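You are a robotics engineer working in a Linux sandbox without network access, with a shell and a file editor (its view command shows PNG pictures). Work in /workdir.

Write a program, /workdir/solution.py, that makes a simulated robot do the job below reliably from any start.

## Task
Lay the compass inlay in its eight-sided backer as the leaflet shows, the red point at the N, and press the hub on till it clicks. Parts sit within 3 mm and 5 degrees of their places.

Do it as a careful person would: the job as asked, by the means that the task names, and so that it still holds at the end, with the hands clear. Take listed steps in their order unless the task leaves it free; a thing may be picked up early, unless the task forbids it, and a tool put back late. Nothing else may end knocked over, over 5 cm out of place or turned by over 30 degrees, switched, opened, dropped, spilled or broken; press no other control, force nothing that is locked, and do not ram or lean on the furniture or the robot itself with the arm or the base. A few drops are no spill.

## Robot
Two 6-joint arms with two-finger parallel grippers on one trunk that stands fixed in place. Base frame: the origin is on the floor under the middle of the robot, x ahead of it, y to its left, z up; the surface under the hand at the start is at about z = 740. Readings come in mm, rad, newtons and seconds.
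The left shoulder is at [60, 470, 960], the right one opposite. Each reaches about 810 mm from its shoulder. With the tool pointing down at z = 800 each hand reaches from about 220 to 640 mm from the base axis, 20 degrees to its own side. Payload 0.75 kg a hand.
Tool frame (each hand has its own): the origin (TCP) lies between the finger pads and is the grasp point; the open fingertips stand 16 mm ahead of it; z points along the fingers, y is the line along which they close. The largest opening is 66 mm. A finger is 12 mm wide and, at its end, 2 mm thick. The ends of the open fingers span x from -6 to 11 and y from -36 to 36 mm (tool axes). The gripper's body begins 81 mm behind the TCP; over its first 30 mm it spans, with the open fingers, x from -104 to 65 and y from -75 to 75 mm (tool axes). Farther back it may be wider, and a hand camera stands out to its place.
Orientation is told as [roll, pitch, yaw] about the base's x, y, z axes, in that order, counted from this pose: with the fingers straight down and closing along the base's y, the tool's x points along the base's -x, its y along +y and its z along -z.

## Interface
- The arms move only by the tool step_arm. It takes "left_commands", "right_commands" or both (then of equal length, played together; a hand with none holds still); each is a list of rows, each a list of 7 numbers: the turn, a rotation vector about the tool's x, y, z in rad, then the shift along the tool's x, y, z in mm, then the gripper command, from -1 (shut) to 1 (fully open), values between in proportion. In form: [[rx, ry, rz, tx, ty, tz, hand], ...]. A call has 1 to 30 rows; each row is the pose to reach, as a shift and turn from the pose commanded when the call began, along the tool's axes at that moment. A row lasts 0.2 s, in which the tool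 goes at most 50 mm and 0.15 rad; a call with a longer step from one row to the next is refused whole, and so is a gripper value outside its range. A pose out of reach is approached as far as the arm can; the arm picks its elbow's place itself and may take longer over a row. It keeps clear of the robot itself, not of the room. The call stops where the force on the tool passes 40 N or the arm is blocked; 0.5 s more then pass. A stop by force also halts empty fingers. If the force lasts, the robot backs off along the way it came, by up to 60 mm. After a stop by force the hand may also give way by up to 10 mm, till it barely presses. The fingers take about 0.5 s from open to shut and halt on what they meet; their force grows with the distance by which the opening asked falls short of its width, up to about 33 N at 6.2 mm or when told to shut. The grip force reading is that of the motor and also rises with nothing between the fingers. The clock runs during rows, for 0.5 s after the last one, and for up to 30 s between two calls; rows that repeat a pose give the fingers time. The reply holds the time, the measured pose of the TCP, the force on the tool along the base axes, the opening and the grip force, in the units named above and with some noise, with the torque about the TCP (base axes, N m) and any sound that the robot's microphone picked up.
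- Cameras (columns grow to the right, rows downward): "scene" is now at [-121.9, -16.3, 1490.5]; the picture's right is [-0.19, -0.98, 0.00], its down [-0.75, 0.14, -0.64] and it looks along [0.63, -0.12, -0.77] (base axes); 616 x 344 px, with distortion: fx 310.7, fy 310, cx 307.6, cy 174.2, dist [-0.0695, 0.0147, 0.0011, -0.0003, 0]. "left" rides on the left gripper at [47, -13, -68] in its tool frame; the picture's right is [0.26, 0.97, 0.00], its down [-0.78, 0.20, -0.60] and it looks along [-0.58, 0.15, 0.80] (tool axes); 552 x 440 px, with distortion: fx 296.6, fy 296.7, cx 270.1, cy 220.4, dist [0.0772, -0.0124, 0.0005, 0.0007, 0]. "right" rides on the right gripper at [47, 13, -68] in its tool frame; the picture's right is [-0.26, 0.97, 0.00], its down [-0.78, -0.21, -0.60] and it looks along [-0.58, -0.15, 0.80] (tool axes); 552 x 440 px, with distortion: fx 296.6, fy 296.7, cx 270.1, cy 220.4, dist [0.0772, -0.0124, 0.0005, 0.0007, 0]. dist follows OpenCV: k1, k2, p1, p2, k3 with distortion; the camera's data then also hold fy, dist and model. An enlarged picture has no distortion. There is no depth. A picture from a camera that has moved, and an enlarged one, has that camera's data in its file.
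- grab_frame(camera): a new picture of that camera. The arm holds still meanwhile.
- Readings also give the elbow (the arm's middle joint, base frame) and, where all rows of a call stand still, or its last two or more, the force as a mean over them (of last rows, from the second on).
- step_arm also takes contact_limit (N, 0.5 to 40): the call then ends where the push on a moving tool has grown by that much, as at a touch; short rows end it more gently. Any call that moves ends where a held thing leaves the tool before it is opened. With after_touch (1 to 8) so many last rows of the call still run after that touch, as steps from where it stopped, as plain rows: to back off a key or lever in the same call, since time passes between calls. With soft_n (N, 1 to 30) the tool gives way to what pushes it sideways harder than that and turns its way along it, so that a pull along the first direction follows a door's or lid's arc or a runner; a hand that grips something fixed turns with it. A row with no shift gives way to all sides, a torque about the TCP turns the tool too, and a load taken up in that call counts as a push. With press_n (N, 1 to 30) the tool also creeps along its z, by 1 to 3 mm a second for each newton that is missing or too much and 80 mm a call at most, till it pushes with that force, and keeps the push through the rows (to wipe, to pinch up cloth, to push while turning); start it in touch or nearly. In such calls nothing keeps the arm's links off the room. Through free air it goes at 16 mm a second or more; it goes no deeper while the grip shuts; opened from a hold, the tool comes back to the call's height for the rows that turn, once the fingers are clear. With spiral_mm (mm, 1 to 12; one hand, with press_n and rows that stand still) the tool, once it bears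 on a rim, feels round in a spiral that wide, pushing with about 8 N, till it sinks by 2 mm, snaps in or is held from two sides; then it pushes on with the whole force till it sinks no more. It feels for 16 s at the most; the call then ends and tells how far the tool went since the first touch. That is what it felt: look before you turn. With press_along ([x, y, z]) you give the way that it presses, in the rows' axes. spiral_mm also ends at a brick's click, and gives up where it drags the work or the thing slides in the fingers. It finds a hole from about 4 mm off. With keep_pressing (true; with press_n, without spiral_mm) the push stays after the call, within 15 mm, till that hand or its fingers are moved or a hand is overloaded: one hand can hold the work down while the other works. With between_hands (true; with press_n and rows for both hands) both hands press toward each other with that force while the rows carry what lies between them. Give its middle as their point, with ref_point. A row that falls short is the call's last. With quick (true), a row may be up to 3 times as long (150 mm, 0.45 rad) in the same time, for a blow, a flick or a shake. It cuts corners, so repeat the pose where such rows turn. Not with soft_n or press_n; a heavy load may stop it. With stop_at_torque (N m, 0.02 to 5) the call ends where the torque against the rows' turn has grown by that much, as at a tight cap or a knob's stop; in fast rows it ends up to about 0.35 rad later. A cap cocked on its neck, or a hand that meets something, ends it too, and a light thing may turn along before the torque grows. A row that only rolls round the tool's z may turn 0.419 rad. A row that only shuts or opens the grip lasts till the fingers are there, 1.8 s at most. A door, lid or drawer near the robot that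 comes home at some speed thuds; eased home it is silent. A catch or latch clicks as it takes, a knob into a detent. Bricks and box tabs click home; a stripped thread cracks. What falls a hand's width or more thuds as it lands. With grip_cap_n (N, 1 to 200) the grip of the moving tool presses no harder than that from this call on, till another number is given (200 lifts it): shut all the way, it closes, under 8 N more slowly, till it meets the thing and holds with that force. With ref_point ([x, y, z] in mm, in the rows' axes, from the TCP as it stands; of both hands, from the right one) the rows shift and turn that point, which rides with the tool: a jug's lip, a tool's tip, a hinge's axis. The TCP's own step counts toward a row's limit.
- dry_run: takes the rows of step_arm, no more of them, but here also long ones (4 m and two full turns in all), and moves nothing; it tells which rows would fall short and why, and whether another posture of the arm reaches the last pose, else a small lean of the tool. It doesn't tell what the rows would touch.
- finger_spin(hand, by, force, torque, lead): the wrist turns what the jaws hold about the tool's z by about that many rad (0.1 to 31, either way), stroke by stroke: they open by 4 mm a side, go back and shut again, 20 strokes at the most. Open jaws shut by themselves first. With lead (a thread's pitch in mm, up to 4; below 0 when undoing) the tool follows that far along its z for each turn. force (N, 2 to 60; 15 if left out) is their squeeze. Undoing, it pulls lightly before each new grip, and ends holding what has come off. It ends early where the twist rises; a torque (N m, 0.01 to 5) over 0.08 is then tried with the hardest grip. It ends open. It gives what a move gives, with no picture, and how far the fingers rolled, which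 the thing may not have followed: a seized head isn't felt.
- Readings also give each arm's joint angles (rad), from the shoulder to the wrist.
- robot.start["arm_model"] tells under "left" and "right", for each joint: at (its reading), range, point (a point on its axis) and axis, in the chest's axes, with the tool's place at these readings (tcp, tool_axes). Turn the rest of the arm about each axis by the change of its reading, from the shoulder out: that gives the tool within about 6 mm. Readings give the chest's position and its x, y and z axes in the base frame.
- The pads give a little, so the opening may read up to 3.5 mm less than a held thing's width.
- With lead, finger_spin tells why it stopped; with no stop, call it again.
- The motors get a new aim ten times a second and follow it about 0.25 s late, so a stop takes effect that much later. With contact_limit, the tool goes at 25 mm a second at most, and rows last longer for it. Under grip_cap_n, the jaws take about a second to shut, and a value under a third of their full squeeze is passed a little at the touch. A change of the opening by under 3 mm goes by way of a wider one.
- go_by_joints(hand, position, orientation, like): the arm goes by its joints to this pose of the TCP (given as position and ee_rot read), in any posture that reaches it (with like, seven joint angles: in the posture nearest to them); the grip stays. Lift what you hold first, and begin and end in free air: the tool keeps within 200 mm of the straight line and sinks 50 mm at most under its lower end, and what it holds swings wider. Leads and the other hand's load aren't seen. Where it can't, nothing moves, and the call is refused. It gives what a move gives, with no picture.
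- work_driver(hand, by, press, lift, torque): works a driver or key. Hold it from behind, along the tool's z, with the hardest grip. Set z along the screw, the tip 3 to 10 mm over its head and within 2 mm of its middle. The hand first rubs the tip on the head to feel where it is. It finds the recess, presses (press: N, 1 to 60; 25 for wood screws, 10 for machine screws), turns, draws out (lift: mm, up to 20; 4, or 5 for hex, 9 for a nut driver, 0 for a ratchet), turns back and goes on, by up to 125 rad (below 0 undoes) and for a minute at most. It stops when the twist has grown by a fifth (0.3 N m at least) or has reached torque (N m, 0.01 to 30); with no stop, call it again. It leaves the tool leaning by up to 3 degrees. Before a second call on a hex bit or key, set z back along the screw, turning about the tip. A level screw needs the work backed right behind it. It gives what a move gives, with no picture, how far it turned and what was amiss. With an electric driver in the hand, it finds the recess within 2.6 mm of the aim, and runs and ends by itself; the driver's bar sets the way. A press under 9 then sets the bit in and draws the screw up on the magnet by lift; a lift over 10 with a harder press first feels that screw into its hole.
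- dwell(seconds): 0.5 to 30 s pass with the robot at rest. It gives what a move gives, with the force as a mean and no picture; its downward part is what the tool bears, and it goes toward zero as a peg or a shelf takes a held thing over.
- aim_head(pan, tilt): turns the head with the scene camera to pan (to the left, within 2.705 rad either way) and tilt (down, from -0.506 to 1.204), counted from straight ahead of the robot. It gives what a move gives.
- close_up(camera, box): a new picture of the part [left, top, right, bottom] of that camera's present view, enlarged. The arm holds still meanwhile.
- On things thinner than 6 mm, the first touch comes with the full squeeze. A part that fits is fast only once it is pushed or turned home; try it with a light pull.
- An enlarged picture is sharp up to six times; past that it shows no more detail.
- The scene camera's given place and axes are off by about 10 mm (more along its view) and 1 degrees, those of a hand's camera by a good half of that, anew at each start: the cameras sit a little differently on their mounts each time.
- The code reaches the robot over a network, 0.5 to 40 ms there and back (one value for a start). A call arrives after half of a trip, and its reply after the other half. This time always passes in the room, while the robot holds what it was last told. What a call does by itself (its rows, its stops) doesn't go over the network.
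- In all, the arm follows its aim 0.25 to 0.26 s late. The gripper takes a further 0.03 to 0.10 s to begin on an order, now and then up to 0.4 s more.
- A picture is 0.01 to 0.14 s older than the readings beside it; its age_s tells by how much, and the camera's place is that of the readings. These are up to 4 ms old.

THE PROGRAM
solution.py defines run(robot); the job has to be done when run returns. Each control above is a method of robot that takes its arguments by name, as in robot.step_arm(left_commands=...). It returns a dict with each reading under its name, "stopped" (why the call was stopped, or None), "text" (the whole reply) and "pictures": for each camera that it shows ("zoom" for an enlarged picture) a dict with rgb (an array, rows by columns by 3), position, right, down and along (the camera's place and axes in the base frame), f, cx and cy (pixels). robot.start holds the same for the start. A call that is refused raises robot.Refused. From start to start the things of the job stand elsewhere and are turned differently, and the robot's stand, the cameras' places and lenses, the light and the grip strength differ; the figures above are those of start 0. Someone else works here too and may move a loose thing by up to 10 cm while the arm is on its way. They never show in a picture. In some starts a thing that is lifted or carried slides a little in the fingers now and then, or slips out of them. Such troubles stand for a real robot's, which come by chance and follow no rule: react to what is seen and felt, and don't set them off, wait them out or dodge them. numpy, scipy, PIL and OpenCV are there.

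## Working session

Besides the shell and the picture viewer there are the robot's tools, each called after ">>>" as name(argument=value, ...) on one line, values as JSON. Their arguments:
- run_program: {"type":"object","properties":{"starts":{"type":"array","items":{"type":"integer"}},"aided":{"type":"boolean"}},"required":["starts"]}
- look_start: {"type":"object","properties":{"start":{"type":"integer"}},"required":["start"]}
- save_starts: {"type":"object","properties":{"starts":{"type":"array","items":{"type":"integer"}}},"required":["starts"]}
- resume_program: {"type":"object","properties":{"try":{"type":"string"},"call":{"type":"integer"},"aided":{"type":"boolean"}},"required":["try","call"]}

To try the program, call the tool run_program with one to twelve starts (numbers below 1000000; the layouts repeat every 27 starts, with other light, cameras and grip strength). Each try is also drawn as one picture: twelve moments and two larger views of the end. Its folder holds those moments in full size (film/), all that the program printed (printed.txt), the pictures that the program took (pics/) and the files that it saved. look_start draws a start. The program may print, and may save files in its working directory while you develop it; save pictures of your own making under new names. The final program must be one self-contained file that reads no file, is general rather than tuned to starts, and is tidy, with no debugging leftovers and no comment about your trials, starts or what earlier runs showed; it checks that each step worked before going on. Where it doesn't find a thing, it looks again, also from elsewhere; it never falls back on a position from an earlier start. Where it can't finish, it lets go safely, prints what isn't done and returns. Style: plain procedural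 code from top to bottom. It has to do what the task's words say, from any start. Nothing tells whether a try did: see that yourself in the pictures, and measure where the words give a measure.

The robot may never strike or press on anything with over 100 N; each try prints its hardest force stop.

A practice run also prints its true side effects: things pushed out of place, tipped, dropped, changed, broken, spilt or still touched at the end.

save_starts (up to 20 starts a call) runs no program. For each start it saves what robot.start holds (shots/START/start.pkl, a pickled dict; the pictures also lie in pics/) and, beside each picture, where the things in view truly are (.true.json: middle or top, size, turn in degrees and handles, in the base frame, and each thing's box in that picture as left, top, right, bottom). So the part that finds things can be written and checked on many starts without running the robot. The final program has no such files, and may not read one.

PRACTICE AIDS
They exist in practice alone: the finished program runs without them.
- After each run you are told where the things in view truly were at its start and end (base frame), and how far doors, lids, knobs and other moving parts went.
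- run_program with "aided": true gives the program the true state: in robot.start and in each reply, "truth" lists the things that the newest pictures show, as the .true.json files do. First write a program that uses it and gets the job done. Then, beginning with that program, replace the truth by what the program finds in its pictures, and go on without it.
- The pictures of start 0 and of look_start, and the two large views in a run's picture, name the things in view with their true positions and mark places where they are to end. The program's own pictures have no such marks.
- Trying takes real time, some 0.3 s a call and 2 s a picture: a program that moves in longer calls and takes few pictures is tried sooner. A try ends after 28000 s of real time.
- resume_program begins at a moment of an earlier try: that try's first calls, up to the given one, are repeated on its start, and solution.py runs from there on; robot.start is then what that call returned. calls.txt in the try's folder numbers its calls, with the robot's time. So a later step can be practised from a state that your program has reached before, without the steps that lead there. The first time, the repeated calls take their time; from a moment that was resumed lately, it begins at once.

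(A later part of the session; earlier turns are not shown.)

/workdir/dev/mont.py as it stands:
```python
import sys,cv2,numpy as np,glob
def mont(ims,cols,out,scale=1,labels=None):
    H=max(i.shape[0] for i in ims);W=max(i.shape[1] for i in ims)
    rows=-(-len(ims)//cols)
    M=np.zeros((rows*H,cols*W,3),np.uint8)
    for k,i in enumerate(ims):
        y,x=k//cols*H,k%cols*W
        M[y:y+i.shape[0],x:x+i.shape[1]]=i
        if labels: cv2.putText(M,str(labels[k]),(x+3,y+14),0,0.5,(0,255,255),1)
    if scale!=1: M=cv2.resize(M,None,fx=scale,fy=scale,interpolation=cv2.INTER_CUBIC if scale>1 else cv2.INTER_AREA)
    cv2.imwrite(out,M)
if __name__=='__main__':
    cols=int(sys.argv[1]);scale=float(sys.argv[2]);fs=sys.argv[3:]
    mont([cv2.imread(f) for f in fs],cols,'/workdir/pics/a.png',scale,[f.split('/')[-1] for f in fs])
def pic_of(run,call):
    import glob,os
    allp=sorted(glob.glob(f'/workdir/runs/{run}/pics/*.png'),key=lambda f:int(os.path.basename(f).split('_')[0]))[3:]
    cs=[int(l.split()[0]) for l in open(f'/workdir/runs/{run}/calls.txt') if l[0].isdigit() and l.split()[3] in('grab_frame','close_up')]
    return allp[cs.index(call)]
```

```bash
cd /workdir; cat src/g_handling.py
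```

```text
# ---------------------------------------------------------------- picking up and putting down
def slice_of(kind, stance, along):
    """The points of a piece in this stance that lie beside a finger so far along it."""
    points = carry(stances(kind)[stance], edge_points(kind))
    return points[abs(points[:, 0] - along) < 6]


def new_grasp(kind, stance, along, height, turn, pitch=0.0, roll=0.0):
    """The tool's pose in a piece's frame, with the fingertips so far along it and so high, the width there and the span to open over."""
    across = slice_of(kind, stance, along)[:, 1]
    tool = level(along, (across.min() + across.max()) / 2, height, turn) @ pose((0, pitch, 0)) @ pose((roll, 0, 0))
    return {"tool": inv(stances(kind)[stance]) @ tool @ DOWN @ shifted(*-FINGERTIP), "width": np.ptp(across), "span": np.ptp(across),
            "aslant": False}


def seat_grasps(kind):
    """The grasps from straight above that leave the fingers room beside the seated pieces, the best first."""
    if kind == "hub":
        return [new_grasp(kind, 0, 0, HUB_SIDE - 6.5, turn) for turn in np.arange(8) * np.pi / 4]
    alongs, depth = {"short": ((1, 1), 7.5), "brown": ((15, -15), 10)}.get(kind, ((0, 0), 10))
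    return [new_grasp(kind, 0, along, HEIGHT - depth, turn) for along, turn in zip(alongs, (0, np.pi))]


@functools.lru_cache(maxsize=None)
def all_grasps(kind, stance):
    """Grasps that are good enough to carry a piece to another spot, as (cost, grasp), the best first."""
    alongs = {"hub": (0,), "short": (0, -11, 11, 22)}.get(kind, (0, -18, 18, -34, 34) if kind in BORDERS else (0, -11, 11, 22, 36))
    turns = [(turn, 0) for turn in range(0, 360, 30)] if (kind, stance) == ("hub", 0) else itertools.product((0, 180), (0, -18, 18, -33, 33, -48, 48))
    grasps, frame = [], stances(kind)[stance]
    for along, (turn, skew), pitch, roll in itertools.product(alongs, turns, range(-49, 50, 7), range(-36, 37, 6)):
        grasp, top = new_grasp(kind, stance, along, 0, *np.radians([turn + skew, pitch, roll])), min(slice_of(kind, stance, along)[:, 2].max(), HUB_SIDE)
        grasp.update(span=(grasp["width"] + 10 * np.sin(np.radians(abs(skew)))) / np.cos(np.radians(skew)), aslant=abs(skew) > 30)
        opened, shut = (carry(frame @ grasp["tool"], np.reshape(finger_rings(width, 0), (8, 3)))[:, 2] for width in (grasp["span"] + 13, grasp["width"]))
        height = max(3.5 - opened.min(), top - 12 - shut.max())
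        if grasp["span"] < 58 and height + max(shut[:4].min(), shut[4:].min()) < top - 5:
            cost = abs(along) / 3 + abs(skew) / 1.5 + abs(pitch) / 3 + (pitch / 14) ** 2 + abs(roll) * 0.8 + (roll / 6) ** 2
            grasps.append((cost, dict(grasp, tool=inv(frame) @ shifted(0, 0, height) @ frame @ grasp["tool"])))
            if (pitch, roll) == (0, 0):     # the same by the upper edge alone, for where something lies close
                grasps.append((cost + 8, dict(grasp, tool=inv(frame) @ shifted(0, 0, top - 5) @ frame @ grasp["tool"])))
    return sorted(grasps, key=lambda pair: pair[0])


def whim(world):
    """A chance amount that grows with the troubles, so that what went wrong isn't tried the same way again."""
    return RANDOM.uniform(0, 6 * max(0, world["troubles"] - 1))


def room_to_grasp(arm, heights, where, grasp):
    """The opening with which the arm can take this grasp on a piece that lies there, or None."""
    tool = where @ grasp["tool"]
    if margin_of(joints_for(arm["side"], tool)) > -0.5:
        opening = next((opening for opening in np.minimum(np.round(grasp["span"]) + (22, 17, 13, 9, 7), 66) if hand_fits(arm, heights, tool, opening)), None)
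        if opening and reaches(arm, tool, shifted(0, 0, CLEAR + 5) @ tool):
            return opening
    return None


def any_grasp(world, arm, piece):
    """The arm's best way to pick a piece up, as (cost, grasp, opening), or None."""
    heights, best = heights_round(world, piece), None
    for cost, grasp in all_grasps(piece["kind"], stance_of(piece)):
        if best and cost >= best[0]:
            break
        opening = room_to_grasp(arm, heights, piece["pose"], grasp)
        if opening:
            crowding = max(0, 15 - hand_room(world, piece["pose"] @ grasp["tool"]))
            cost += crowding + (grasp["span"] + 22 - opening) / 2 + whim(world)
            best = (cost, grasp, opening) if crowding < 40 and (not best or cost < best[0]) else best
    return best


def seat_of(world, place):
    """The pose in which a piece sits at this place."""
    _, eighths, distance = PLACES[place]
    return world["things"][0]["pose"] @ level(0, 0, FLOOR, eighths * np.pi / 4) @ shifted(distance, 0, 0)


def entry_poses(kind):
    """A piece's way into its pocket, in the frame of its seat: tilted, one end first, along the pocket and down."""
    if kind == "hub":
        return [shifted(0, 0, height) for height in (34, 14, 2)]
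    pivot, tilt, start = {"brown": (BORDER[1][0], 0.16, -3), "orange": (BORDER[0][0], -0.11, 7),
                          "short": (SHORT[2][0], 0.13, -6)}.get(kind, (LONG[2][0], 0.10, -7))
    push = 4 * np.sign(pivot)
    return [shifted(pivot + slide, 0, height) @ pose((0, angle, 0)) @ shifted(-pivot, 0, 0)
            for slide, height, angle in ((start, 28, tilt), (start, 9, tilt), (start, 0.5, tilt), (push, 0, tilt), (push, -1.5, 0), (0, -4, 0))]


def grasps_for(world, place):
    """The seat grasps with which the left hand reaches this place."""
    kind, seat = PLACES[place][0], seat_of(world, place)
    return [grasp for grasp in seat_grasps(kind)
            if reaches(world["arms"]["left"], *[seat @ step @ grasp["tool"] for step in entry_poses(kind)], margin=0.02)]


def seat_grasp(world, heights, where, grasps):
    """The first of these grasps that the left hand can take on a piece that lies there, with its opening, or None."""
    for grasp in grasps:
        opening = room_to_grasp(world["arms"]["left"], heights, where, grasp)
        if opening and hand_room(world, where @ grasp["tool"]) > 8:
            return grasp, opening
    return None


def drawn_back(tool):
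    """The pose that takes a leaning hand's fingers sideways off a piece."""
    return shifted(*-28 * unit(tool[:2, 2]), 5) @ tool


def find_spot(world, arm, grasps, tilt):
    """A free spot for the held piece, off the backer's way, where the left hand can take one of the grasps, if any are given."""
    piece = arm["held"]
    heights, stance, base = heights_round(world, piece), stances(piece["kind"])[stance_of(piece)], base_of(piece)
    outline = carry(stance, edge_points(piece["kind"]))[::5]
    opening = round(arm["width"]) + 16
    if tilt:    # with room for it to fall on its next face
        outline, stance = np.vstack([outline + (0, y, 0) for y in (0, 20, 40)]), pose((-tilt, 0, 0)) @ stance
        stance, opening = shifted(0, 0, -carry(stance, edge_points(piece["kind"]))[:, 2].min()) @ stance, opening - 10
    room, spots = room_map((heights > 0) | ~world["bare"] | world["way"]), []
    for x, y in itertools.product(np.arange(264, 700, 14), np.arange(-560, 600, 14)):
        outs = [np.hypot(x - SHOULDER[0], y - SHOULDER[1] * SIDES[side]) for side in {arm["side"], "left" if grasps else arm["side"]}]
        if 270 < min(outs) and max(outs) < 680 and room[cells([(x, y)])][0] > 22:
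            strain = sum(max(0, out - 530) for out in outs) / 4 + norm(base[:2, 3] - (x, y)) / 25 + whim(world)
            for yaw in np.arange(16) * np.pi / 8:
                spot = level(x, y, TABLE, yaw)
                gap = room[cells(carry(spot, outline))].min()
                if gap > 9:
                    spots.append((strain + max(0, 28 - gap) + abs(wrap(yaw - yaw_of(base))), spot @ stance))
    for _, spot in sorted(spots, key=lambda pair: pair[0]):
        tool = spot @ inv(arm["grip"])
        if (margin_of(joints_for(arm["side"], tool)) > -0.3 and hand_room(world, tool) > 15
                and carry(tool, hand_points(opening))[:, 0].min() > STAND + 10 and hand_fits(arm, heights, shifted(0, 0, 4) @ tool, opening)
                and reaches(arm, tool, shifted(0, 0, CLEAR + 5) @ tool, drawn_back(tool) if tilt else tool, margin=0.05)
                and (not grasps or seat_grasp(world, heights, spot, grasps))):
            return spot
    return None


def miss_of(arm, target):
    """From the fingertips to where they should be."""
    return carry(target, FINGERTIP) - carry(tool_of(arm), FINGERTIP)


def lies_otherwise(view, things, piece):
    """Whether a close view shows a piece the other way round, or on another face, than it seemed; its pose is corrected if so."""
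    others, best, seemed = [thing for thing in things if thing is not piece], max(agreement(view, things, [piece])[0] + 0.08, 0.85), dict(piece)
    for stance, turn in itertools.product(stances(piece["kind"]), (0, np.pi)):
        rival = dict(piece, pose=base_of(seemed) @ level(0, 0, 0, turn) @ stance)
        if best < 1 and fit_again(view, others + [rival], [rival], 5):
            share, count = agreement(view, others + [rival], [rival])
            if share > best and count > 80:
                best, piece["pose"], piece["unsure"] = share + 0.02, rival["pose"], piece["kind"] in BORDERS
    note("rival %s %d %.2f/%d -> %d %.2f/%d %s" % (piece["kind"], stance_of(seemed), *agreement(view, others + [seemed], [seemed]), stance_of(piece), *agreement(view, things, [piece]), "CHANGED" * (piece["pose"] is not seemed["pose"])))
    return piece["pose"] is not seemed["pose"]


def reach_for(world, arm, piece, grasp, opening):
    """Look at a piece from close by, and bring the open fingers down beside it. False if it needs another grasp."""
    take_turn(world, arm)
    arm["opening"] = opening
    piece["misses"] += 1
    height = max(CLEAR, corners_of(piece)[:, 2].max() - TABLE + 18) + min(50, 4 * whim(world))
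    for _ in range(2):
        travel(arm, lifted(arm, piece["pose"] @ grasp["tool"], height))
        view = look(world, arm)
        if lies_otherwise(view, world["things"], piece):
            return False
        if not (sees(view, piece) and shows_surely(world, view, piece)):
            raise RuntimeError(f"the {piece['kind']} piece isn't where it was")
        target = piece["pose"] @ grasp["tool"]
        if norm(miss_of(arm, target)[:2]) < 10:
            break
    glide(arm, shifted(0, 0, 25) @ target, target)
    miss = miss_of(arm, target)
    note("miss", miss)
    if -9 < miss[2] < -2:
        glide(arm, shifted(0, 0, miss[2]) @ target)
        note("miss", miss_of(arm, target))
    if abs(miss_of(arm, target) - (0, 0, 1)).max() > 6:
        raise RuntimeError(f"the fingers don't get down beside the {piece['kind']} piece")
    piece["doubt"] = 4.0
    return True


def straighten(world, arm, piece, grasp, opening):
    """Turn a piece that lies aslant between the fingers with a gentle pinch; from a firm one it might shoot off."""
    if reach_for(world, arm, piece, grasp, opening):
        set_fingers(arm, 0, GENTLE)
        set_fingers(arm, opening)
        lift_clear(arm)
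        world["stale"] = True


def pick_up(world, arm, piece, grasp, opening):
    """Take a piece and lift it. False if it needs another grasp."""
    if not reach_for(world, arm, piece, grasp, opening):
        return False
    set_fingers(arm, 0)
    if arm["width"] < 0.5 * grasp["width"]:
        raise RuntimeError(f"the fingers missed the {piece['kind']} piece")
    piece.update(hidden=False, misses=0)
    arm["held"], arm["grip"] = piece, inv(tool_of(arm)) @ piece["pose"]
    arm["taken from"], arm["taken with"] = piece["pose"], piece["pose"] @ grasp["tool"]
    arm["grip"][1, 3] = inv(grasp["tool"])[1, 3]
    lift_clear(arm, max(CLEAR, lowest_point(arm, tool_of(arm)) - TABLE + 20))
    return True


def let_go(arm, extra):
    """Open the fingers by so much."""
    arm["held"].update(pose=tool_of(arm) @ arm["grip"], doubt=3.0)
    arm["held"] = None
    set_fingers(arm, min(66, arm["width"] + extra))


def put_down(world, arm, grasps=()):
    """Lay the held piece on a free spot, else back where it came from. One that isn't upright is laid over by a quarter turn."""
    piece = arm["held"]
    wishes = [(grasps, 0)] if grasps else []
    if stance_of(piece):
        wishes = [((), 1.0)] * (piece["kind"] in BORDERS and stance_of(piece) == 3) + [((), 0.9), ((), 0.7)]
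    for wanted, tilt in wishes + [((), 0)]:
        spot = find_spot(world, arm, wanted, tilt)
        if spot is not None:
            target = spot @ inv(arm["grip"])
            break
    else:
        spot, target = arm["taken from"], arm["taken with"]
    note("put", spot[:2, 3], np.degrees(yaw_of(spot)), tilt, spot is arm["taken from"])
    travel(arm, lifted(arm, target, 30))
    glide(arm, shifted(0, 0, 8) @ target, shifted(0, 0, -1.5) @ target, pace=6)
    note("miss", miss_of(arm, target))
    if miss_of(arm, target)[2] < -9 and world["troubles"] < 3:
        raise RuntimeError("something lies on the spot")
    let_go(arm, 6 if tilt else 14)
    piece["pose"] = spot if spot is arm["taken from"] else flattened(piece)
    if tilt:
        glide(arm, drawn_back(target), pace=3)
        world["stale"], piece["unsure"] = True, piece["kind"] in BORDERS
    lift_clear(arm, CLEAR + 10)
    if spot is arm["taken from"]:
        raise RuntimeError(f"there is no free spot for the {piece['kind']} piece")


def move_aside(world, wanted, grasps=()):
    """Carry a piece to a free spot with whichever hand takes it best; if none can, carry off a piece that hems it in."""
    for piece in sorted(loose_in(world), key=lambda piece: norm((piece["pose"] - wanted["pose"])[:3, 3])):
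        ways = [(any_grasp(world, arm, piece), arm) for arm in world["arms"].values()
                if norm((piece["pose"] - wanted["pose"])[:3, 3]) < 90
                and np.hypot(*(piece["pose"][:3, 3] - SHOULDER * (1, SIDES[arm["side"]], 1))[:2]) < 820]
        ways = [(way[0] + 3 * (arm["side"] == "right"), arm, way[1:]) for way, arm in ways if way]
        if ways:
            _, arm, way = min(ways, key=lambda choice: choice[0])
            if way[0]["aslant"] and piece["misses"] < 2:
                straighten(world, arm, piece, *way)
            elif pick_up(world, arm, piece, *way):
                look(world, arm)
                put_down(world, arm, grasps if piece is wanted else ())
            return
    raise RuntimeError(f"no hand can take the {wanted['kind']} piece")


def bevel_of(view, piece, sign):
    """By what share the upper face of a border piece darkens in the last mm before its left or its right edge."""
    base, size = base_of(piece), np.array(view["blind"].shape[::-1])
    _, half, top = carry(inv(base), corners_of(piece)).max(0)
    along, across = np.meshgrid(np.arange(-40, 40, 0.5), np.arange(-4, 2, 0.1), indexing="ij")
    at = project(view, carry(base, np.stack([along, sign * (half + across), np.full(along.shape, top)], -1)))
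    blue, shades = look_up(view["image"][..., 2], at)[((at > 2) & (at < size - 3)).all((1, 2))], []
    if len(blue) < 30:
        raise RuntimeError(f"the {piece['kind']} piece's edge doesn't show")
    for profile in (part.mean(0) for part in np.array_split(blue, 6)):
        edge = 30 + np.gradient(profile)[30:55].argmax()
        shades.append(1 - profile[edge - 9:edge - 5].mean() / profile[edge - 28:edge - 18].mean())
    return np.median(shades)


def find_underside(world, piece):
    """Tell from close above which way up a border piece lies: its underside has bevelled edges. False if no hand gets there."""
    top = corners_of(piece)[:, 2].max() - base_of(piece)[2, 3]
    for pitch, turn, arm in itertools.product((0, 0.2, -0.2, 0.4, -0.4), (0, np.pi), world["arms"].values()):
        over = level(0, 0, top + 36, turn) @ pose((0, pitch, 0)) @ DOWN @ shifted(0, -arm["mount"][1, 3], -FINGERTIP[2])
        if reaches(arm, base_of(piece) @ over, margin=0.05) and hand_room(world, base_of(piece) @ over) > 8:
            break
    else:
        return False
    take_turn(world, arm)
    arm["opening"] = 66.0
    piece["misses"] += 1
    for _ in range(3):
        travel(arm, base_of(piece) @ over)
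        view = look(world, arm)
        if not sees(view, piece):
            raise RuntimeError(f"the {piece['kind']} piece isn't where it was")
        if abs((inv(base_of(piece)) @ view["camera"])[1, 3]) < 5:
            break
    middle = np.clip(project(view, carry(base_of(piece), (0, 0, top))), 90, np.array(view["blind"].shape[::-1]) - 90)
    box = [int(value) for value in (*middle - (85, 68), *middle + (85, 68))]
    zoom = new_view(world["robot"].close_up(camera=arm["side"], box=box)["pictures"]["zoom"])
    zoom["camera"] = view["camera"] @ inv(view["given"]) @ zoom["given"]
    left, right = bevel_of(zoom, piece, 1), bevel_of(zoom, piece, -1)
    note("top", zoom, view, piece, left, right)
    if {0: left + right > 0.16, 3: left + right < 0.16}.get(stance_of(piece), right > left):
        piece["pose"] = piece["pose"] @ pose((np.pi, 0, 0), (0, 0, HEIGHT))
    piece.update(unsure=False, misses=0)
    return True
```

```bash
cd /workdir; cat src/h_job.py; cat dev/mk.sh dev/final.sh dev/sum.sh dev/main_hub.py dev/main_tumble3.py dev/main_drops.py dev/main_none.py dev/dbg.py
```

```text
# ---------------------------------------------------------------- moving the backer
def choose_station(world):
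    """Where the left hand reaches all of the backer from straight above: on the bare table, and best straight off a side."""
    backer, room = world["things"][0]["pose"], room_map(~world["bare"])
    rim, choices = raised(polygon(RIM), 0), []
    for x, y in itertools.product(np.arange(STAND + RIM + 48, 500, 4), np.arange(100, 300, 4)):
        way = np.array([x, y]) - backer[:2, 3]
        if 400 < np.hypot(x - SHOULDER[0], y - SHOULDER[1]) < 436 and room[cells(carry(level(x, y, 0, yaw_of(backer)), rim))].min() > 10:
            aslant = abs(wrap(8 * (np.arctan2(way[1], way[0]) - yaw_of(backer))) / 8)
            choices.append((norm(way) * (1 + 1.2 * aslant), x, y))
    if not choices:
        raise RuntimeError("there is no room for the backer within reach")
    return np.array(min(choices)[1:])


def lower_to_rim(world, grasp, opening, tolerance):
    """Bring the left hand down to this pose in the backer's frame, and give that pose."""
    arm, backer = world["arms"]["left"], world["things"][0]
    take_turn(world, arm)
    arm["opening"] = opening
    travel(arm, lifted(arm, backer["pose"] @ grasp, CLEAR + 10))
    if not sees(look(world, arm), backer):
        raise RuntimeError("the backer isn't where it was")
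    target = backer["pose"] @ grasp
    glide(arm, shifted(0, 0, 25) @ target, target, pace=6)
    if norm(miss_of(arm, target)) > tolerance:
        raise RuntimeError("the fingers don't get down at the backer's rim")
    world["stale"] = True
    return target


def side_towards(backer, way, eighths):
    """Of these sides, the one that faces this way best, as a turn of the backer's frame."""
    return max((level(0, 0, 0, k * np.pi / 4) for k in eighths), key=lambda turn: (backer["pose"] @ turn)[:3, 0] @ way)


def draw_backer(world, goal):
    """Take the backer by its rim, at the empty side that faces the goal best, and draw it over the table."""
    arm, backer = world["arms"]["left"], world["things"][0]
    way = np.r_[goal - backer["pose"][:2, 3], 0]
    side = side_towards(backer, way, [PLACES[place][1] for place in empty_places(world) if PLACES[place][0] in BORDERS])
    for lean in (0, 0.08, 0.16, 0.24, 0.32, 0.4):
        grasps = [side @ pose((0, lean, 0), ((CHANNEL[1] + RIM) / 2, 0, FLOOR + 0.5 - 4 * lean)) @ level(0, 0, 0, turn) @ DOWN @ shifted(*-FINGERTIP)
                  for turn in (np.pi / 2, -np.pi / 2)]
        grasp = min(grasps, key=lambda tool: abs(joints_to(arm, backer["pose"] @ tool)[5]))
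        if reaches(arm, backer["pose"] @ grasp, shifted(0, 0, CLEAR) @ backer["pose"] @ grasp):
            break
    target = lower_to_rim(world, grasp, 26, 4)
    set_fingers(arm, 0)
    glide(arm, *[shifted(*(way * share + 16 * unit(way) - (0, 0, 6))) @ target for share in (0.1, 1)], pace=7)
    moved = -miss_of(arm, target) * (1, 1, 0)
    note("drawn", arm["width"], miss_of(arm, target), way)
    move_things(assembly_of(world), shifted(*moved))
    glide(arm, shifted(*moved + (0, 0, 3)) @ target, pace=4)
    note("force")
    set_fingers(arm, 24)
    lift_clear(arm)


def push_way(backer, way):
    """This way, or if it slants too much from all sides of the backer, a first leg that makes up for the slant."""
    ahead, across = (backer["pose"] @ side_towards(backer, way, range(8)))[:3, :2].T
    aside = way @ across
    return abs(aside) * ahead + aside * across if abs(aside) > 0.15 * (way @ ahead) + 18 else way


def push_backer(world):
    """Push the backer with two fingertips towards where it stood, at the side that faces away from there."""
    arm, backer = world["arms"]["left"], world["things"][0]
    way = push_way(backer, np.r_[world["home"] - (12, 0) - backer["pose"][:2, 3], 0])
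    side = side_towards(backer, way, range(8))
    ahead, across = (backer["pose"] @ side)[:3, :2].T
    slant = ahead + np.clip((way @ across) / (way @ ahead), -0.15, 0.15) * across
    world["pushes"] += 1
    target = lower_to_rim(world, side @ pose((0, -0.07, 0), (-RIM - 14, 0, 5)) @ DOWN @ shifted(*-FINGERTIP), 66, 6)
    path = [joints_to(arm, shifted(*slant * length) @ target) for length in np.arange(0, way @ ahead + 20, 1.5)]
    for first in range(0, len(path), 12):
        if margin_of(path[first:first + 12][-1]) < -0.09 or miss_of(arm, target)[2] < -8:
            break
        follow(arm, path[first:first + 12], press_n=5)   # or the soft arm would dip, and wedge the backer against the table
        note("force")
    moved = -miss_of(arm, target) * (1, 1, 0) - 5 * ahead
    note("pushed", miss_of(arm, target), way)
    move_things(assembly_of(world), shifted(*moved))
    follow(arm, straight_path(arm, [shifted(*moved - 6 * ahead + (0, 0, 3)) @ target], 5))
    lift_clear(arm)


def bring_backer(world):
    """Take the next step to get the backer within reach: clear its way, survey the way, draw it along."""
    backer, goal = world["things"][0]["pose"], choose_station(world)
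    rims = np.vstack([carry(level(*at, 0, yaw_of(backer)), raised(polygon(RIM), 0)) for at in (backer[:2, 3], goal)])
    room = room_map(cover(empty_map(), rims, 1) > 0)
    world["way"] = room < 14
    blocking = [piece for piece in loose_in(world) if room[cells(carry(piece["pose"], edge_points(piece["kind"])))].min() < 12
                and unit(piece["pose"][:2, 3] - backer[:2, 3]) @ unit(goal - backer[:2, 3]) > -0.35]
    if blocking:
        move_aside(world, max(blocking, key=lambda piece: norm(piece["pose"][:2, 3] - goal)))
    elif not all(arm["parked"] for arm in world["arms"].values()):
        survey(world)
    else:
        draw_backer(world, goal)
        world["way"][:] = False


# ---------------------------------------------------------------- laying the pieces
def empty_places(world):
    return [place for place in range(len(PLACES)) if place not in [thing["place"] for thing in world["things"]]]


def seat_piece(world, place):
    """Set the held piece into its place."""
    arm, kind = world["arms"]["left"], PLACES[place][0]
    entry = entry_poses(kind)
    travel(arm, seat_of(world, place) @ shifted(0, 0, 4) @ entry[0] @ inv(arm["grip"]))
    for aside in (0, 0, 1.8, -1.8, 3.5, -3.5):
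        view = look(world, arm)
        if not view["holds"] or not sees(view, world["things"][0]):
            raise RuntimeError(f"the {kind} piece doesn't show over its place")
        path = [seat_of(world, place) @ step @ inv(arm["grip"]) @ shifted(aside, 0, 0) for step in entry]
        if tilt_of(path[-1] @ DOWN) > 0.35:
            raise RuntimeError(f"the {kind} piece has tipped in the fingers")
        glide(arm, *path[:2], pace=5)
        note("over", arm, world, place)
        glide(arm, *path[2:], pace=2)
        note("in", arm, world, place)
        if (inv(seat_of(world, place)) @ tool_of(arm) @ arm["grip"])[2, 3] < (5.5 if kind == "hub" else 1.3):
            return
        glide(arm, path[0])
    raise RuntimeError(f"the {kind} piece doesn't go in")


def note(*args):
    pass


def press_hub(world, place):
    """Press the held hub down, harder step by step, till it clicks."""
    arm = world["arms"]["left"]
    home = seat_of(world, place) @ inv(arm["grip"])
    for depth in (4, 7, 10, 14):
        if not clicked(world):
            glide(arm, shifted(0, 0, -depth) @ home, pace=2)
            note("in", arm, world, place)
    if not clicked(world):
        raise RuntimeError("the hub doesn't click")


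def check_seat(world, piece, place):
    """Look from the side whether a piece is down in its place; note it as seated if so, else where it lies."""
    arm, border = world["arms"]["left"], piece["kind"] in BORDERS
    piece.update(pose=seat_of(world, place), place=place, detail=PLATE - FLOOR)
    world["things"][0]["doubt"], arm["opening"] = 2.0, 66.0
    sides = [piece["pose"] @ level(0, 0, 62, turn + (not border) * np.pi / 2) @ shifted(-26, 0, 0) @ DOWN @ shifted(*-FINGERTIP) for turn in (0, np.pi)]
    travel(arm, max(sides, key=lambda tool: min(margin_of(joints_to(arm, tool)), 0.1) - 0.01 * abs(joints_to(arm, tool) - arm["joints"]).max()))
    view = look(world, arm)
    seat = piece["pose"] = seat_of(world, place)
    group = new_group([piece], seat, (0.05, 0.05, 0, 0 if border else 1, border, 3))
    refine(view, world["things"], [group], (9, 6, 4, 3, 2))
    rise, share = (corners_of(piece) - carry(seat, shape_of(piece)["starts"]))[:, 2], agreement(view, world["things"], [piece])
    note("check", rise.max(), rise.min(), group["moved"][3:5], share)
    if clicked(world) if piece["kind"] == "hub" else share[0] > FITS and rise.max() < 2.4:
        piece["pose"] = seat
        return True
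    piece.update(place=None, detail=0)
    return False


def lay(world, place):
    """Seat the held piece, let go and make sure of it."""
    arm = world["arms"]["left"]
    piece = arm["held"]
    seat_piece(world, place)
    if piece["kind"] == "hub":
        press_hub(world, place)
    let_go(arm, 6.5)
    lift_clear(arm, CLEAR + 10)
    if not check_seat(world, piece, place):
        raise RuntimeError(f"the {piece['kind']} piece doesn't sit in its place")
    world["stale"] |= place >= len(PLACES) - 2


def fill_place(world, place):
    """Lay a piece in this place, or else bring one to where the left hand can take it there."""
    kind, grasps = PLACES[place][0], grasps_for(world, place)
    pieces = sorted((piece for piece in loose_in(world) if piece["kind"] == kind), key=lambda piece: norm(piece["pose"][:3, 3] - SHOULDER))
    if not pieces:
        world["lost"] = 0
        raise RuntimeError(f"no {kind} piece is found")
    for piece in pieces:
        way = seat_grasp(world, heights_round(world, piece), piece["pose"], grasps)
        if way and piece["misses"] < 2:
            if pick_up(world, world["arms"]["left"], piece, *way):
                lay(world, place)
            return
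    move_aside(world, pieces[world["troubles"] // 2 % len(pieces)], grasps)


# ---------------------------------------------------------------- the job
def calibrate(world, arm):
    """Find how the camera sits on the hand, and look at the kit from a few sides to learn the arm's errors."""
    robot, side, sign = world["robot"], arm["side"], SIDES[arm["side"]]
    arm["mount"] = true_mount(robot.start["pictures"][side], read_tool(robot.start, side), 66)
    take_turn(world, arm)
    for x, y, height, yaw, lean in ((440, 130, 170, -0.8, 0), (470, 130, 120, 0.6, 0), (520, 150, 100, -2.0, 0.2),
                                    (610, 260, 90, -0.4, 0.45), (450, 260, 90, 2.0, 0)):
        outward = unit(np.array([x, y]) - SHOULDER[:2]) * (1, sign)
        travel(arm, pose(lean * np.array([outward[1], -outward[0], 0]), (x, y * sign, TABLE + height)) @ level(0, 0, 0, yaw * sign) @ DOWN)
        look(world, arm)
    if len(arm["sightings"]) < 3:
        raise RuntimeError(f"the {side} hand's camera doesn't find the kit")


def set_right(world, piece):
    """Take the next step to get a stray piece to lie upright on the open table."""
    if not (piece["unsure"] and lies_flat(piece) and find_underside(world, piece)):
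        place = empty_places(world)[0]
        move_aside(world, piece, grasps_for(world, place) if piece["kind"] == PLACES[place][0] else ())


def next_step(world):
    """Do the next thing that there is to do; false once all is done."""
    backer, places = world["things"][0], empty_places(world)
    unready = [arm for arm in world["arms"].values() if len(arm["sightings"]) < 3]
    strays = [piece for piece in loose_in(world) if stance_of(piece) or not lies_flat(piece) or piece["hidden"] or piece["unsure"]]
    misjudged = [piece for piece in loose_in(world) if piece["misses"] > 2]
    if world["stale"]:
        survey(world)
    elif unready:
        calibrate(world, unready[-1])
    elif misjudged:
        forget(world, misjudged[0])
        seek(world)
    elif len(missing_from(world["things"])) > world["lost"]:
        seek(world)
    elif strays:
        set_right(world, max(strays, key=lambda piece: corners_of(piece)[:, 2].mean()))
    elif not all(grasps_for(world, place) for place in places):
        bring_backer(world)
    elif places:
        fill_place(world, places[0])
    elif norm(backer["pose"][:2, 3] - world["home"]) > 40 and world["pushes"] < 8:
        push_backer(world)
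    else:
        return False
    return True


def make_safe(world):
    """After a trouble: rise, put down what a hand still holds, and leave the table to be surveyed anew."""
    world["stale"] = True
    for arm in world["arms"].values():
        if arm["parked"]:
            continue
        send(arm, [arm["aim"]] * 2)
        if arm["held"] and arm["width"] < 4:
            arm["held"]["pose"] = tool_of(arm) @ arm["grip"]
            forget(world, arm["held"])
            arm["held"] = None
        if not arm["held"] and arm["opening"] == 0:
            set_fingers(arm, min(66, arm["width"] + 8))
        lift_clear(arm, CLEAR + 10)
        if arm["held"]:
            with contextlib.suppress(world["robot"].Refused):
                go_to(arm, tool_at(arm["side"], arm["joints"]))
            look(world, arm)
            put_down(world, arm)
        park(arm)


def run(robot):
    world = {"robot": robot, "things": [new_thing("backer", shifted(0, 0, TABLE))], "way": empty_map() > 0, "last seen": {},
             "head": None, "room": None, "stale": True, "troubles": 0, "lost": 0, "pushes": 0}
    world["arms"] = {side: new_arm(world, side) for side in SIDES}
    aim_head(robot, 0)
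    fewest, steps, safe = len(PLACES), 0, True
    while world["troubles"] < 14:
        try:
            if not safe:
                make_safe(world)
                safe = True
            if world["troubles"] >= 10 or steps > 70:
                break
            if not next_step(world):
                print("The inlay is laid and the hub has clicked on; the backer stands",
                      round(norm(world["things"][0]["pose"][:2, 3] - world["home"])), "mm from where it stood.")
                return
        except (RuntimeError, ValueError, cv2.error, robot.Refused) as trouble:
            print("Trouble:", str(trouble).split(";")[0])
            note("TROUBLE " + repr(trouble))
            world["troubles"], safe = world["troubles"] + 1, False
        steps += 1
        if len(empty_places(world)) < fewest:
            fewest, steps, world["troubles"] = len(empty_places(world)), 0, 0
    print("Not done:", ", ".join(PLACES[place][0] for place in empty_places(world)) or "putting the backer back")
cd /workdir/src && cat [a-y]_*.py > ../dev/lib.py
if [ -n "$1" ]; then cat ../dev/lib.py ../dev/tail.py ../dev/$1.py > ../solution.py; fi
cd /workdir && sh dev/mk.sh && python3 - <<'P'
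import re
s=open('dev/lib.py').read()
s=s.replace('def note(*args):\n    pass\n\n\n','')
s=re.sub(r'^ *note\(.*\n','',s,flags=re.M).rstrip()+'\n'
assert 'note(' not in s
compile(s,'s','exec');open('solution.py','w').write(s)
P
# brief log: sh dev/sum.sh RUN [from] [to]
grep -v "look.*[0-9.] *\]$" runs/$1/log.txt | grep -v "  held \[" | awk -F'[][]' -v a=${2:-0} -v b=${3:-99999} '$2>=a && $2<=b' | sed -e 's/look \(.\) found \([0-9]*\).*held/L\2 held/' -e 's/  */ /g' | cut -c1-150
# resume with a world from a checkpoint: RES=(checkpoint path, prepare(world))
def run(robot):
    robot=Proxy(robot);world=restore(robot,RES[0]);_n[0]=0
    for a in world['arms'].values():
        take_readings(a,robot.start);a['aim']=a['joints'];a['offset']=np.eye(4)
    RES[1](world)
    import inspect
    src=open('/workdir/dev/lib.py').read();src=src[src.index('    fewest, steps, safe = len(PLACES), 0, True'):].replace('steps > 70','False')
    exec('def loop(robot,world):\n'+src,globals())
    try: loop(robot,world)
    except Exception: say(traceback.format_exc());print(traceback.format_exc()[-600:])
    say('END %.0fs'%(time.time()-_t0))
def prep(w):
    global _t0;_t0=time.time();w['stale']=True
RES=('/workdir/runs/053_start27010/ck/16.pkl',prep)
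_ns=next_step;_cnt=[0,0];_rng=np.random.default_rng(int(time.time()*1000)%2**31+os.getpid());_armed=[False]
_hv=head_views
def head_views(robot):
    v=_hv(robot);os.makedirs('hv',exist_ok=True);_w[0] and pickle.dump(([dict(x,image=np.float16(x['image'])) for x in v],_strip(_w[0])),open('hv/%04d.pkl'%_n[0],'wb'));return v
_w=[None];_lk=look
def look(world,arm):
    v=_lk(world,arm);os.makedirs('views',exist_ok=True)
    pickle.dump((dict(v,image=np.float16(v['image']),found=None),world['things'],{k:arm[k] for k in('grip','mount','width','held')}),open('views/%04d.pkl'%_n[0],'wb'));return v
def lay(world,place):
    arm=world['arms']['left'];piece=arm['held'];_cnt[1]+=1
    say('#### IN HAND after',_cnt[0],'steps, troubles',world['troubles']);_cnt[0]=0;world['troubles']=0
    a=_rng.uniform(0,2*np.pi);r=_rng.uniform(15,175);d=np.array([np.cos(a),np.sin(a),0])
    t=lifted(arm,shifted(*d*r)@seat_of(world,place)@inv(arm['grip']),CLEAR)
    v=_rng.uniform(3,22);travel(arm,shifted(*d*2*v)@t);look(world,arm)
    say('DROP',round(r),_p(t),round(v));arm['opening']=60
    try: follow(arm,[joints_to(arm,shifted(*d*k*v)@t) for k in(1,0,-1,-1)])
    except RuntimeError: pass
    arm['held']=None;piece['pose']=t@arm['grip'];forget(world,piece);lift_clear(arm,80);world['stale']=True
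def next_step(world):
    _w[0]=world;_cnt[0]+=1
    if _cnt[0]>22 or time.time()-_t0>LIMIT: say('GIVE UP/TIME');return False
    return _ns(world)
LIMIT=600
_plan=None;_cnt=[0];_ns=next_step
def drop(world,kind,angle,height,over=None):
    ps=sorted((p for p in loose_in(world) if p['kind']==kind and lies_flat(p) and stance_of(p)==0),key=lambda p:min(norm(p['pose'][:2,3]-(400,s*330)) for s in(1,-1)))
    piece=ps[0];arm=world['arms']['left' if piece['pose'][1,3]>-50 else 'right']
    way=any_grasp(world,arm,piece);pick_up(world,arm,piece,*way[1:]);look(world,arm)
    spot=piece['pose'].copy();spot=arm['taken from'] if over is None else over
    ax=(spot@inv(arm['grip']))[:3,0]
    c=[]
    for yaw in np.arange(8)*np.pi/4:
      for sg in(1,-1):
        t=lifted(arm,shifted(0,0,-30)@spot@level(0,0,0,yaw)@inv(arm['grip'])@shifted(*FINGERTIP)@pose((sg*angle,0,0))@shifted(*-FINGERTIP),height)
        c.append((min(margin_of(joints_to(arm,t)),0.2)-0.02*abs(wrap(yaw))+0.01*min(hand_room(world,t),20),t))
    t=max(c,key=lambda x:x[0])[1];say('DROP',kind,_p(t))
    travel(arm,t);set_fingers(arm,66);arm['held']=None;piece['pose']=t@arm['grip'];forget(world,piece);lift_clear(arm,80);world['stale']=True
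def next_step(world):
    global _plan
    ready=not world['stale'] and all(len(a['sightings'])>=3 for a in world['arms'].values()) and not missing_from(world['things']) and not [p for p in loose_in(world) if stance_of(p) or not lies_flat(p) or p['hidden'] or p['unsure']]
    _cnt[0]=0 if ready else _cnt[0]+1
    if _cnt[0]>14: say('GIVE UP');return False
    if ready:
        if _plan is None:
            _plan=[('hub',1.2,50),('hub',0.9,60),('hub',1.3,30),('hub',1.1,70),('hub',0.6,60),('hub',1.0,40)]
        if not _plan:
            print([(p['kind'][0],*map(int,_p(p['pose']@level(0,0,0,-np.pi/2))[[0,1,3]])) for p in loose_in(world) if p['kind']=='hub']);return False
        drop(world,*_plan.pop(0));return True
    return _ns(world)

_send=send;_rng=[None]
def send(arm,aims,**options):
    if _rng[0] is None: _rng[0]=np.random.default_rng(int(abs(arm['robot'].start['left_position'][0]*1000+arm['robot'].start['right_position'][1]*77))+1)
    rng=_rng[0]
    if arm['held'] and arm['opening']==0 and len(aims)>=5 and not options and arm['world']['troubles']<2:
        ks=[k for k in range(2,min(len(aims),27)) if TABLE+25<lowest_point(arm,tool_of(arm,aims[k]))<TABLE+90]
        if rng.random()<0.016*len(ks):
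            k=rng.choice(ks);part=aims[:k+2];side=arm['side'];back=inv(tool_at(side,arm['aim']));extra=rng.choice([0.,1.,2.,5.])
            rows=[[*twist(back@tool_at(side,a)),-1 if i<k-1 else (arm['width']+0.6+extra)/33-1] for i,a in enumerate(part)]
            reply=arm['robot'].step_arm(**{side+'_commands':np.array(rows).tolist()});take_readings(arm,reply)
            arm['aim']=arm['joints'] if reply['stopped'] else part[-1]
            say('DROP',arm['held']['kind'],_p(tool_of(arm)@arm['grip']),extra)
            for o in(min(66,arm['width']+10),0):
                arm['opening']=o;_send(arm,[arm['aim']]*4)
            raise RuntimeError('D')
    return _send(arm,aims,**options)
_print=print
def print(*a,**k):
    if k or a!=('Trouble:','D'): _print(*a,**k)
import sys; sys.path.insert(0,'/workdir/dev')
from lib import *
from mont import mont
import pickle,json,time
np.set_printoptions(suppress=True,precision=2,linewidth=200)
def draw(view,things,s=1,chosen=None,tol=1.5):
    im=cv2.resize(np.clip(view['image'],0,255).astype(np.uint8)[:,:,::-1],None,fx=s,fy=s,interpolation=cv2.INTER_CUBIC)
    if things:
        sm,_=edge_samples(view,things,chosen or things)
        if len(sm['at']):
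            off,ok=find_edges(view,sm,tol+1)
            for x,o in zip((sm['at']+.5)*s-.5,ok&(abs(off)<tol)): cv2.circle(im,tuple(np.round(x).astype(int)),1 if s>=1 else 0,(0,255,0) if o else (255,0,255),-1)
    return im
KIND={'north point':'north','long point':'long','short point':'short','brown border piece':'brown','orange border piece':'orange','gold hub':'hub'}
def true_things(tr):
    return [new_thing(KIND[t['name']],level(t['centre'][0],t['centre'][1],740,np.radians(t['yaw']+90))) for t in tr if t['name'] in KIND]
```

```bash
cd /workdir; ls runs/056_start27010 runs/056_start27010/views runs/056_start27010/hv; ls -d runs/046* runs/055*; for r in runs/046*; do echo $r; ls $r; done; cat dev/tail.py; cat dev/t_gold.py
```

```text
runs/056_start27010:
calls.txt
dbg
film
film.png
hv
log.txt
pics
printed.txt
solution.py
views

runs/056_start27010/hv:
0011.pkl
0032.pkl
0050.pkl
0081.pkl
0113.pkl
0145.pkl
0176.pkl

runs/056_start27010/views:
0014.pkl
0019.pkl
0035.pkl
0038.pkl
0053.pkl
0057.pkl
0063.pkl
0068.pkl
0084.pkl
0086.pkl
0089.pkl
0091.pkl
0094.pkl
0096.pkl
0098.pkl
0100.pkl
0102.pkl
0116.pkl
0118.pkl
0120.pkl
0122.pkl
0124.pkl
0127.pkl
0129.pkl
0131.pkl
0134.pkl
0148.pkl
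0150.pkl
0152.pkl
0154.pkl
0156.pkl
0158.pkl
0160.pkl
0162.pkl
0165.pkl
0179.pkl
0181.pkl
0183.pkl
0185.pkl
0187.pkl
0189.pkl
0191.pkl
0194.pkl
0197.pkl
0201.pkl
runs/046_start71
runs/046_start72
runs/046_start81
runs/055_start27003
runs/055_start27006
runs/055_start27008
runs/055_start27010
runs/046_start71
calls.txt
dbg
film.png
log.txt
printed.txt
solution.py
runs/046_start72
calls.txt
dbg
film.png
log.txt
printed.txt
solution.py
runs/046_start81
calls.txt
dbg
film.png
log.txt
printed.txt
solution.py

# ======================================================== development harness
import os, sys, pickle, time, traceback
sys.path.insert(0,'/workdir/dev')
np.set_printoptions(suppress=True,precision=1,linewidth=200)
_log=open('log.txt','w',buffering=1)
def say(*a): print('[%d]'%_n[0],*a,file=_log)
_n=[0];_t0=time.time()
class Proxy:
    def __init__(s,r): s.r=r;s.start=r.start;s.Refused=r.Refused
    def __getattr__(s,k):
        f=getattr(s.r,k)
        def g(**kw):
            o=f(**kw);_n[0]+=1
            if 'text' in o:
                x=[l for l in o['text'].split('\n') if ': [' not in l and not l.startswith(('stops so far','stopped in','t:','left_','right_','pictures'))]
                if o.get('stopped') or (x and k in('step_arm','go_by_joints')): say('REPLY',k,o.get('stopped'),x)
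                _last[0]=o if 'left_wrist_force' in o else _last[0]
            return o
        return g
_last=[None]
def _draw(view,things):
    im=np.clip(view['image'],0,255).astype(np.uint8)[:,:,::-1].copy()
    sm,_=edge_samples(view,things,things)
    if len(sm['at']):
        off,ok=find_edges(view,sm,3)
        for x,o in zip(sm['at'],ok&(abs(off)<2)): cv2.circle(im,tuple(np.round(x).astype(int)),1,(0,255,0) if o else (255,0,255),-1)
    return im
def _wrap(name,pre=None,post=None):
    f=globals()[name]
    def g(*a,**k):
        if pre: pre(*a,**k)
        r=f(*a,**k)
        if post: post(r,*a,**k)
        return r
    globals()[name]=g
def _p(M): return np.r_[M[:3,3]-(0,0,TABLE),np.degrees(yaw_of(M))].round().astype(int)
def _d(M): t=twist(M);return np.r_[np.degrees(t[:3]),t[3:]]
def _look(v,world,arm):
    os.makedirs('dbg',exist_ok=True);cv2.imwrite('dbg/%04d.jpg'%_n[0],_draw(dict(v,blind=v.get('clear',v['blind'])),world['things']))
    T=tool_of(arm);T0=inv(arm['offset'])@T
    say('  look',arm['side'][0],'found',len(v['found']),'stale' if world['stale'] else '','off',np.degrees(twist(arm['offset'])[:3]),(T-T0)[:3,3],*(['held',v['holds'],'w',arm['width'],'chg',_d(inv(_g[0])@arm['grip'])] if arm['held'] else []))
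_g=[None]
_wrap('look',lambda w,a:_g.__setitem__(0,a['grip']),_look)
def _mt(world,rough): os.makedirs('dbg',exist_ok=True);cv2.imwrite('dbg/%04d_s.jpg'%_n[0],_draw(rough,world['things']))
_wrap('map_table',_mt)
_wrap('survey',None,lambda r,w:say('survey',len(w['things']),'backer',_p(w['things'][0]['pose']),'missing',missing_from(w['things']),'strays',[(p['kind'],stance_of(p),_p(base_of(p)),round(np.degrees(tilt_of(base_of(p))))) for p in loose_in(w) if stance_of(p) or not lies_flat(p)],'%.0fs'%(time.time()-_t0)))
_wrap('pick_up',lambda w,a,p,g,o:say('pick',a['side'][0],p['kind'],_p(p['pose']),'lean',np.degrees(np.arcsin((p['pose']@g['tool'])[2,:2])),'at',carry(g['tool'],FINGERTIP),'open',o),lambda r,w,a,p,g,o:say('  w',a['width'],'of %.1f'%g['width']))
_wrap('straighten',lambda w,a,p,g,o:say('straighten',a['side'][0],p['kind'],_p(p['pose']),'lean',np.degrees(np.arcsin((p['pose']@g['tool'])[2,:2])),'at',carry(g['tool'],FINGERTIP),'open',o))
_wrap('draw_backer',lambda w,g:say('slide',g),lambda r,w,g:say('  slid',_p(w['things'][0]['pose'])))
def note(tag,*a):
    if tag in('over','in'):
        arm,world,place=a;say('  '+tag,_d(inv(seat_of(world,place))@tool_of(arm)@arm['grip']),'F',_last[0]['left_wrist_force'])
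    elif tag=='top':
        os.makedirs('top',exist_ok=True);zoom,view,piece=a[:3];pickle.dump(([dict(v,image=np.float16(v['image'])) for v in(zoom,view)],piece),open('top/%04d.pkl'%_n[0],'wb'));say('  top',piece['kind'],stance_of(piece),_p(base_of(piece)),(inv(base_of(piece))@view['camera'])[:3,3],*[np.round(x,2) for x in a[3:]])
    elif tag=='force': say('  F',_last[0]['left_wrist_force'],_last[0]['right_wrist_force'])
    elif tag.startswith('TROUBLE'): say('!!',tag)
    else: say('  '+tag,*[np.round(np.array(x,float),2) for x in a])
def _strip(world): return {**world,'robot':None,'arms':{k:{**a,'robot':None,'world':None} for k,a in world['arms'].items()}}
def checkpoint(world,name):
    say('== checkpoint',name,'%.0fs'%(time.time()-_t0));os.makedirs('ck',exist_ok=True);pickle.dump((_n[0],_strip(world)),open('ck/%s.pkl'%name,'wb'))
def restore(robot,path):
    _n[0],world=pickle.load(open(path,'rb'));world['robot']=robot
    for a in world['arms'].values(): a['robot']=robot;a['world']=world
    return world

_wrap('seek',None,lambda r,w:say('seek',missing_from(w['things'])))
_wrap('lay',None,lambda r,w,p:checkpoint(w,str(p+1)))
_run=run
def run(robot):
    try: _run(Proxy(robot))
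    except Exception: say(traceback.format_exc());print(traceback.format_exc()[-300:])
    say('END %.0fs'%(time.time()-_t0))
import sys,pickle,glob,time
sys.path.insert(0,'/workdir/dev')
from lib import *
from mont import mont
ims=[]
def tiles(im,c,R):
    x,y=c;im=cv2.copyMakeBorder(im,R,R,R,R,cv2.BORDER_REPLICATE)
    t=cv2.resize(im[y:y+2*R,x:x+2*R],(220,220),interpolation=cv2.INTER_CUBIC).clip(0,255)
    h,s,v=cv2.split(cv2.cvtColor(np.float32(t/255),cv2.COLOR_RGB2HSV))
    cm=lambda a:cv2.applyColorMap(np.uint8(np.clip(a,0,1)*255),cv2.COLORMAP_TURBO)
    return np.vstack([np.uint8(t)[...,::-1],cm((h-15)/50),cm(s)])
for n,c,R in(('0035',(245,197),45),('0038',(263,150),100),('0084',(270,175),45),('0089',(192,100),55),('0116',(228,155),55),('0063',(255,170),100),('0014',(255,170),100)):
    v=pickle.load(open(f'runs/056_start27010/views/{n}.pkl','rb'))[0];ims.append(tiles(np.float32(v['image']),c,R))
V,w=pickle.load(open('runs/056_start27010/hv/0081.pkl','rb'));V=[dict(v,image=np.float32(v['image'])) for v in V]
m=mosaic(V,1.);ims.append(tiles(m['image'],(330,332),60))
mont(ims,8,'pics/a.png')
```

```bash
cd /workdir; python dev/t_gold.py; ls runs/055_start27003; cat runs/055_start27003/log.txt | head -30; sh dev/sum.sh 046_start71 | head -150
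```

```text
calls.txt
ck
dbg
film
film.png
log.txt
pics
printed.txt
solution.py
views
[12] survey 18 backer [567 -51   0   0] missing [] strays [] 49s
[15]   look r found 5  off [0. 0. 0.] [ 0. -0.  0.]
[17]   look r found 7  off [-0.   0.  -0.1] [ 0.1 -0.  -0.1]
[19]   look r found 8  off [ 0. -0. -0.] [-0.1 -0.   0.1]
[21]   look r found 5  off [-0.2  0.2  0. ] [0.  0.1 0.3]
[23]   look r found 4  off [ 0.2 -0.1  0. ] [-0.1 -0.2  0.4]
[25]   route 8.0 20.0 [  3.5  66.9  59.4   2.2  27.2 236.1 219.6   0. ]
[28]   look l found 7  off [-0.  0.  0.] [ 0. -0.  0.]
[30]   look l found 8  off [0. 0. 0.] [0.1 0.  0.3]
[33]   look l found 10  off [0. 0. 0.] [-0. -0. -0.]
[35]   look l found 4  off [ 0.   0.1 -0. ] [0.  0.1 0.2]
[37]   look l found 3  off [ 0. -0.  0.] [ 0.1 -0.1  0.1]
[37] == checkpoint 0 120s
[37]   route 8.0 11.6 [  1.2   1.8   2.6 125.8  31.7   2.    0.7   0. ]
[40]   look l found 3  off [-0.  0.  0.] [-0.   0.1  0.1]
[43]   look l found 4  off [ 0. -0. -0.] [-0.1 -0.1  0.3]
[46]   look l found 9  off [ 0.  -0.1  0.1] [-0.1  0.1  0.2]
[48]   look l found 1  off [-0. -0. -0.] [0.1 0.  0. ]
[51]   look l found 1  off [-0.  0.  0.] [-0.   0.2  0.1]
[54]   look l found 5 stale off [-0.  0.  0.] [0.1 0.  0.1]
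[56]   look l found 10 stale off [-0.1  0.1 -0. ] [ 0.2 -0.1 -0.1]
[58]   look l found 4 stale off [-0. -0.  0.] [0.1 0.  0.4]
[60]   look l found 1 stale off [ 0. -0.  0.] [ 0.2  0.  -0.2]
[62]   look l found 4 stale off [-0.   0.  -0.1] [-0.1 -0.   0.2]
[64]   look l found 5 stale off [ 0. -0. -0.] [-0. -0.  0.]
[66]   look l found 11 stale off [ 0.   0.1 -0. ] [0.1 0.  0. ]
[68]   look l found 6 stale off [-0.   0.1 -0. ] [ 0.1  0.2 -0.1]
[68]   route 8.0 20.0 [ 49.2 348.7 299.  174.  176.4 434.2 375.1   0. ]
[71]   look l found 4 stale off [-0.  0.  0.] [-0.1  0.   0.1]
[74]   look l found 0 stale off [0. 0. 0.] [-0.  0. -0.]
[12] survey 18 backer [570 -10 0 -1] missing [] strays [] 25s
[38] pick l hub [305 117 0 -1] lean [-0. 0.] at [ 0. 0. 16.] open 59.0
[41] miss [ 0.1 -0.5 -0. ]
[43] w 36.2 of 37.4
[44] DROP hub [309 132 92 179]
[60] survey 18 backer [570 -10 0 -1] missing [] strays [('hub', 2, array([ 408, 177, 3, -173]), 9)] 120s
[60] pick l hub [408 169 23 4] lean [2.9 8.6] at [ 0. 2.7 16.5] open 55.0
[63] !! TROUBLE RuntimeError("the hub piece isn't where it was")
[76] survey 18 backer [570 -10 0 -1] missing [] strays [('hub', 2, array([ 403, 176, 9, -174]), 7)] 141s
[76] pick l hub [403 167 29 3] lean [2.2 7. ] at [ 0. 2.7 16.5] open 55.0
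[79] !! TROUBLE RuntimeError("the hub piece isn't where it was")
[92] survey 18 backer [570 -10 0 -1] missing [] strays [('hub', 2, array([ 401, 174, 12, -171]), 10)] 162s
[92] pick l hub [402 166 33 7] lean [ -2.1 -10.3] at [ 0. 2.7 16.5] open 55.0
[96] miss [ 0.2 -1.1 0.8]
[97] !! TROUBLE RuntimeError('the fingers missed the hub piece')
[111] survey 18 backer [570 -10 0 -1] missing [] strays [('hub', 2, array([ 403, 164, 14, -172]), 14)] 186s
[111] pick l hub [406 158 34 13] lean [-4.1 13.1] at [ 0. 2.7 16.5] open 55.0
[114] !! TROUBLE RuntimeError("the hub piece isn't where it was")
[127] survey 18 backer [570 -10 0 -1] missing [] strays [('hub', 3, array([415, 176, 0, 29]), 15)] 213s
[127] pick l hub [ 407 173 32 -171] lean [14.5 2.5] at [ 0. 0. 17.] open 59.0
[130] !! TROUBLE RuntimeError("the hub piece isn't where it was")
[142] survey 18 backer [570 -10 0 -1] missing [] strays [('hub', 3, array([422, 177, -7, 25]), 17)] 234s
[142] pick l hub [ 412 175 24 -180] lean [-23.9 -3.6] at [ 0. 0. 17.6] open 59.0
[145] !! TROUBLE RuntimeError("the hub piece isn't where it was")
[157] survey 18 backer [570 -10 0 -1] missing [] strays [('hub', 3, array([423, 176, -9, 26]), 17)] 253s
[157] pick l hub [413 176 23 164] lean [15.4 6. ] at [ 0. 0. 17.] open 50.0
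[160] !! TROUBLE RuntimeError("the hub piece isn't where it was")
[163] GIVE UP
[163] END 264s
```

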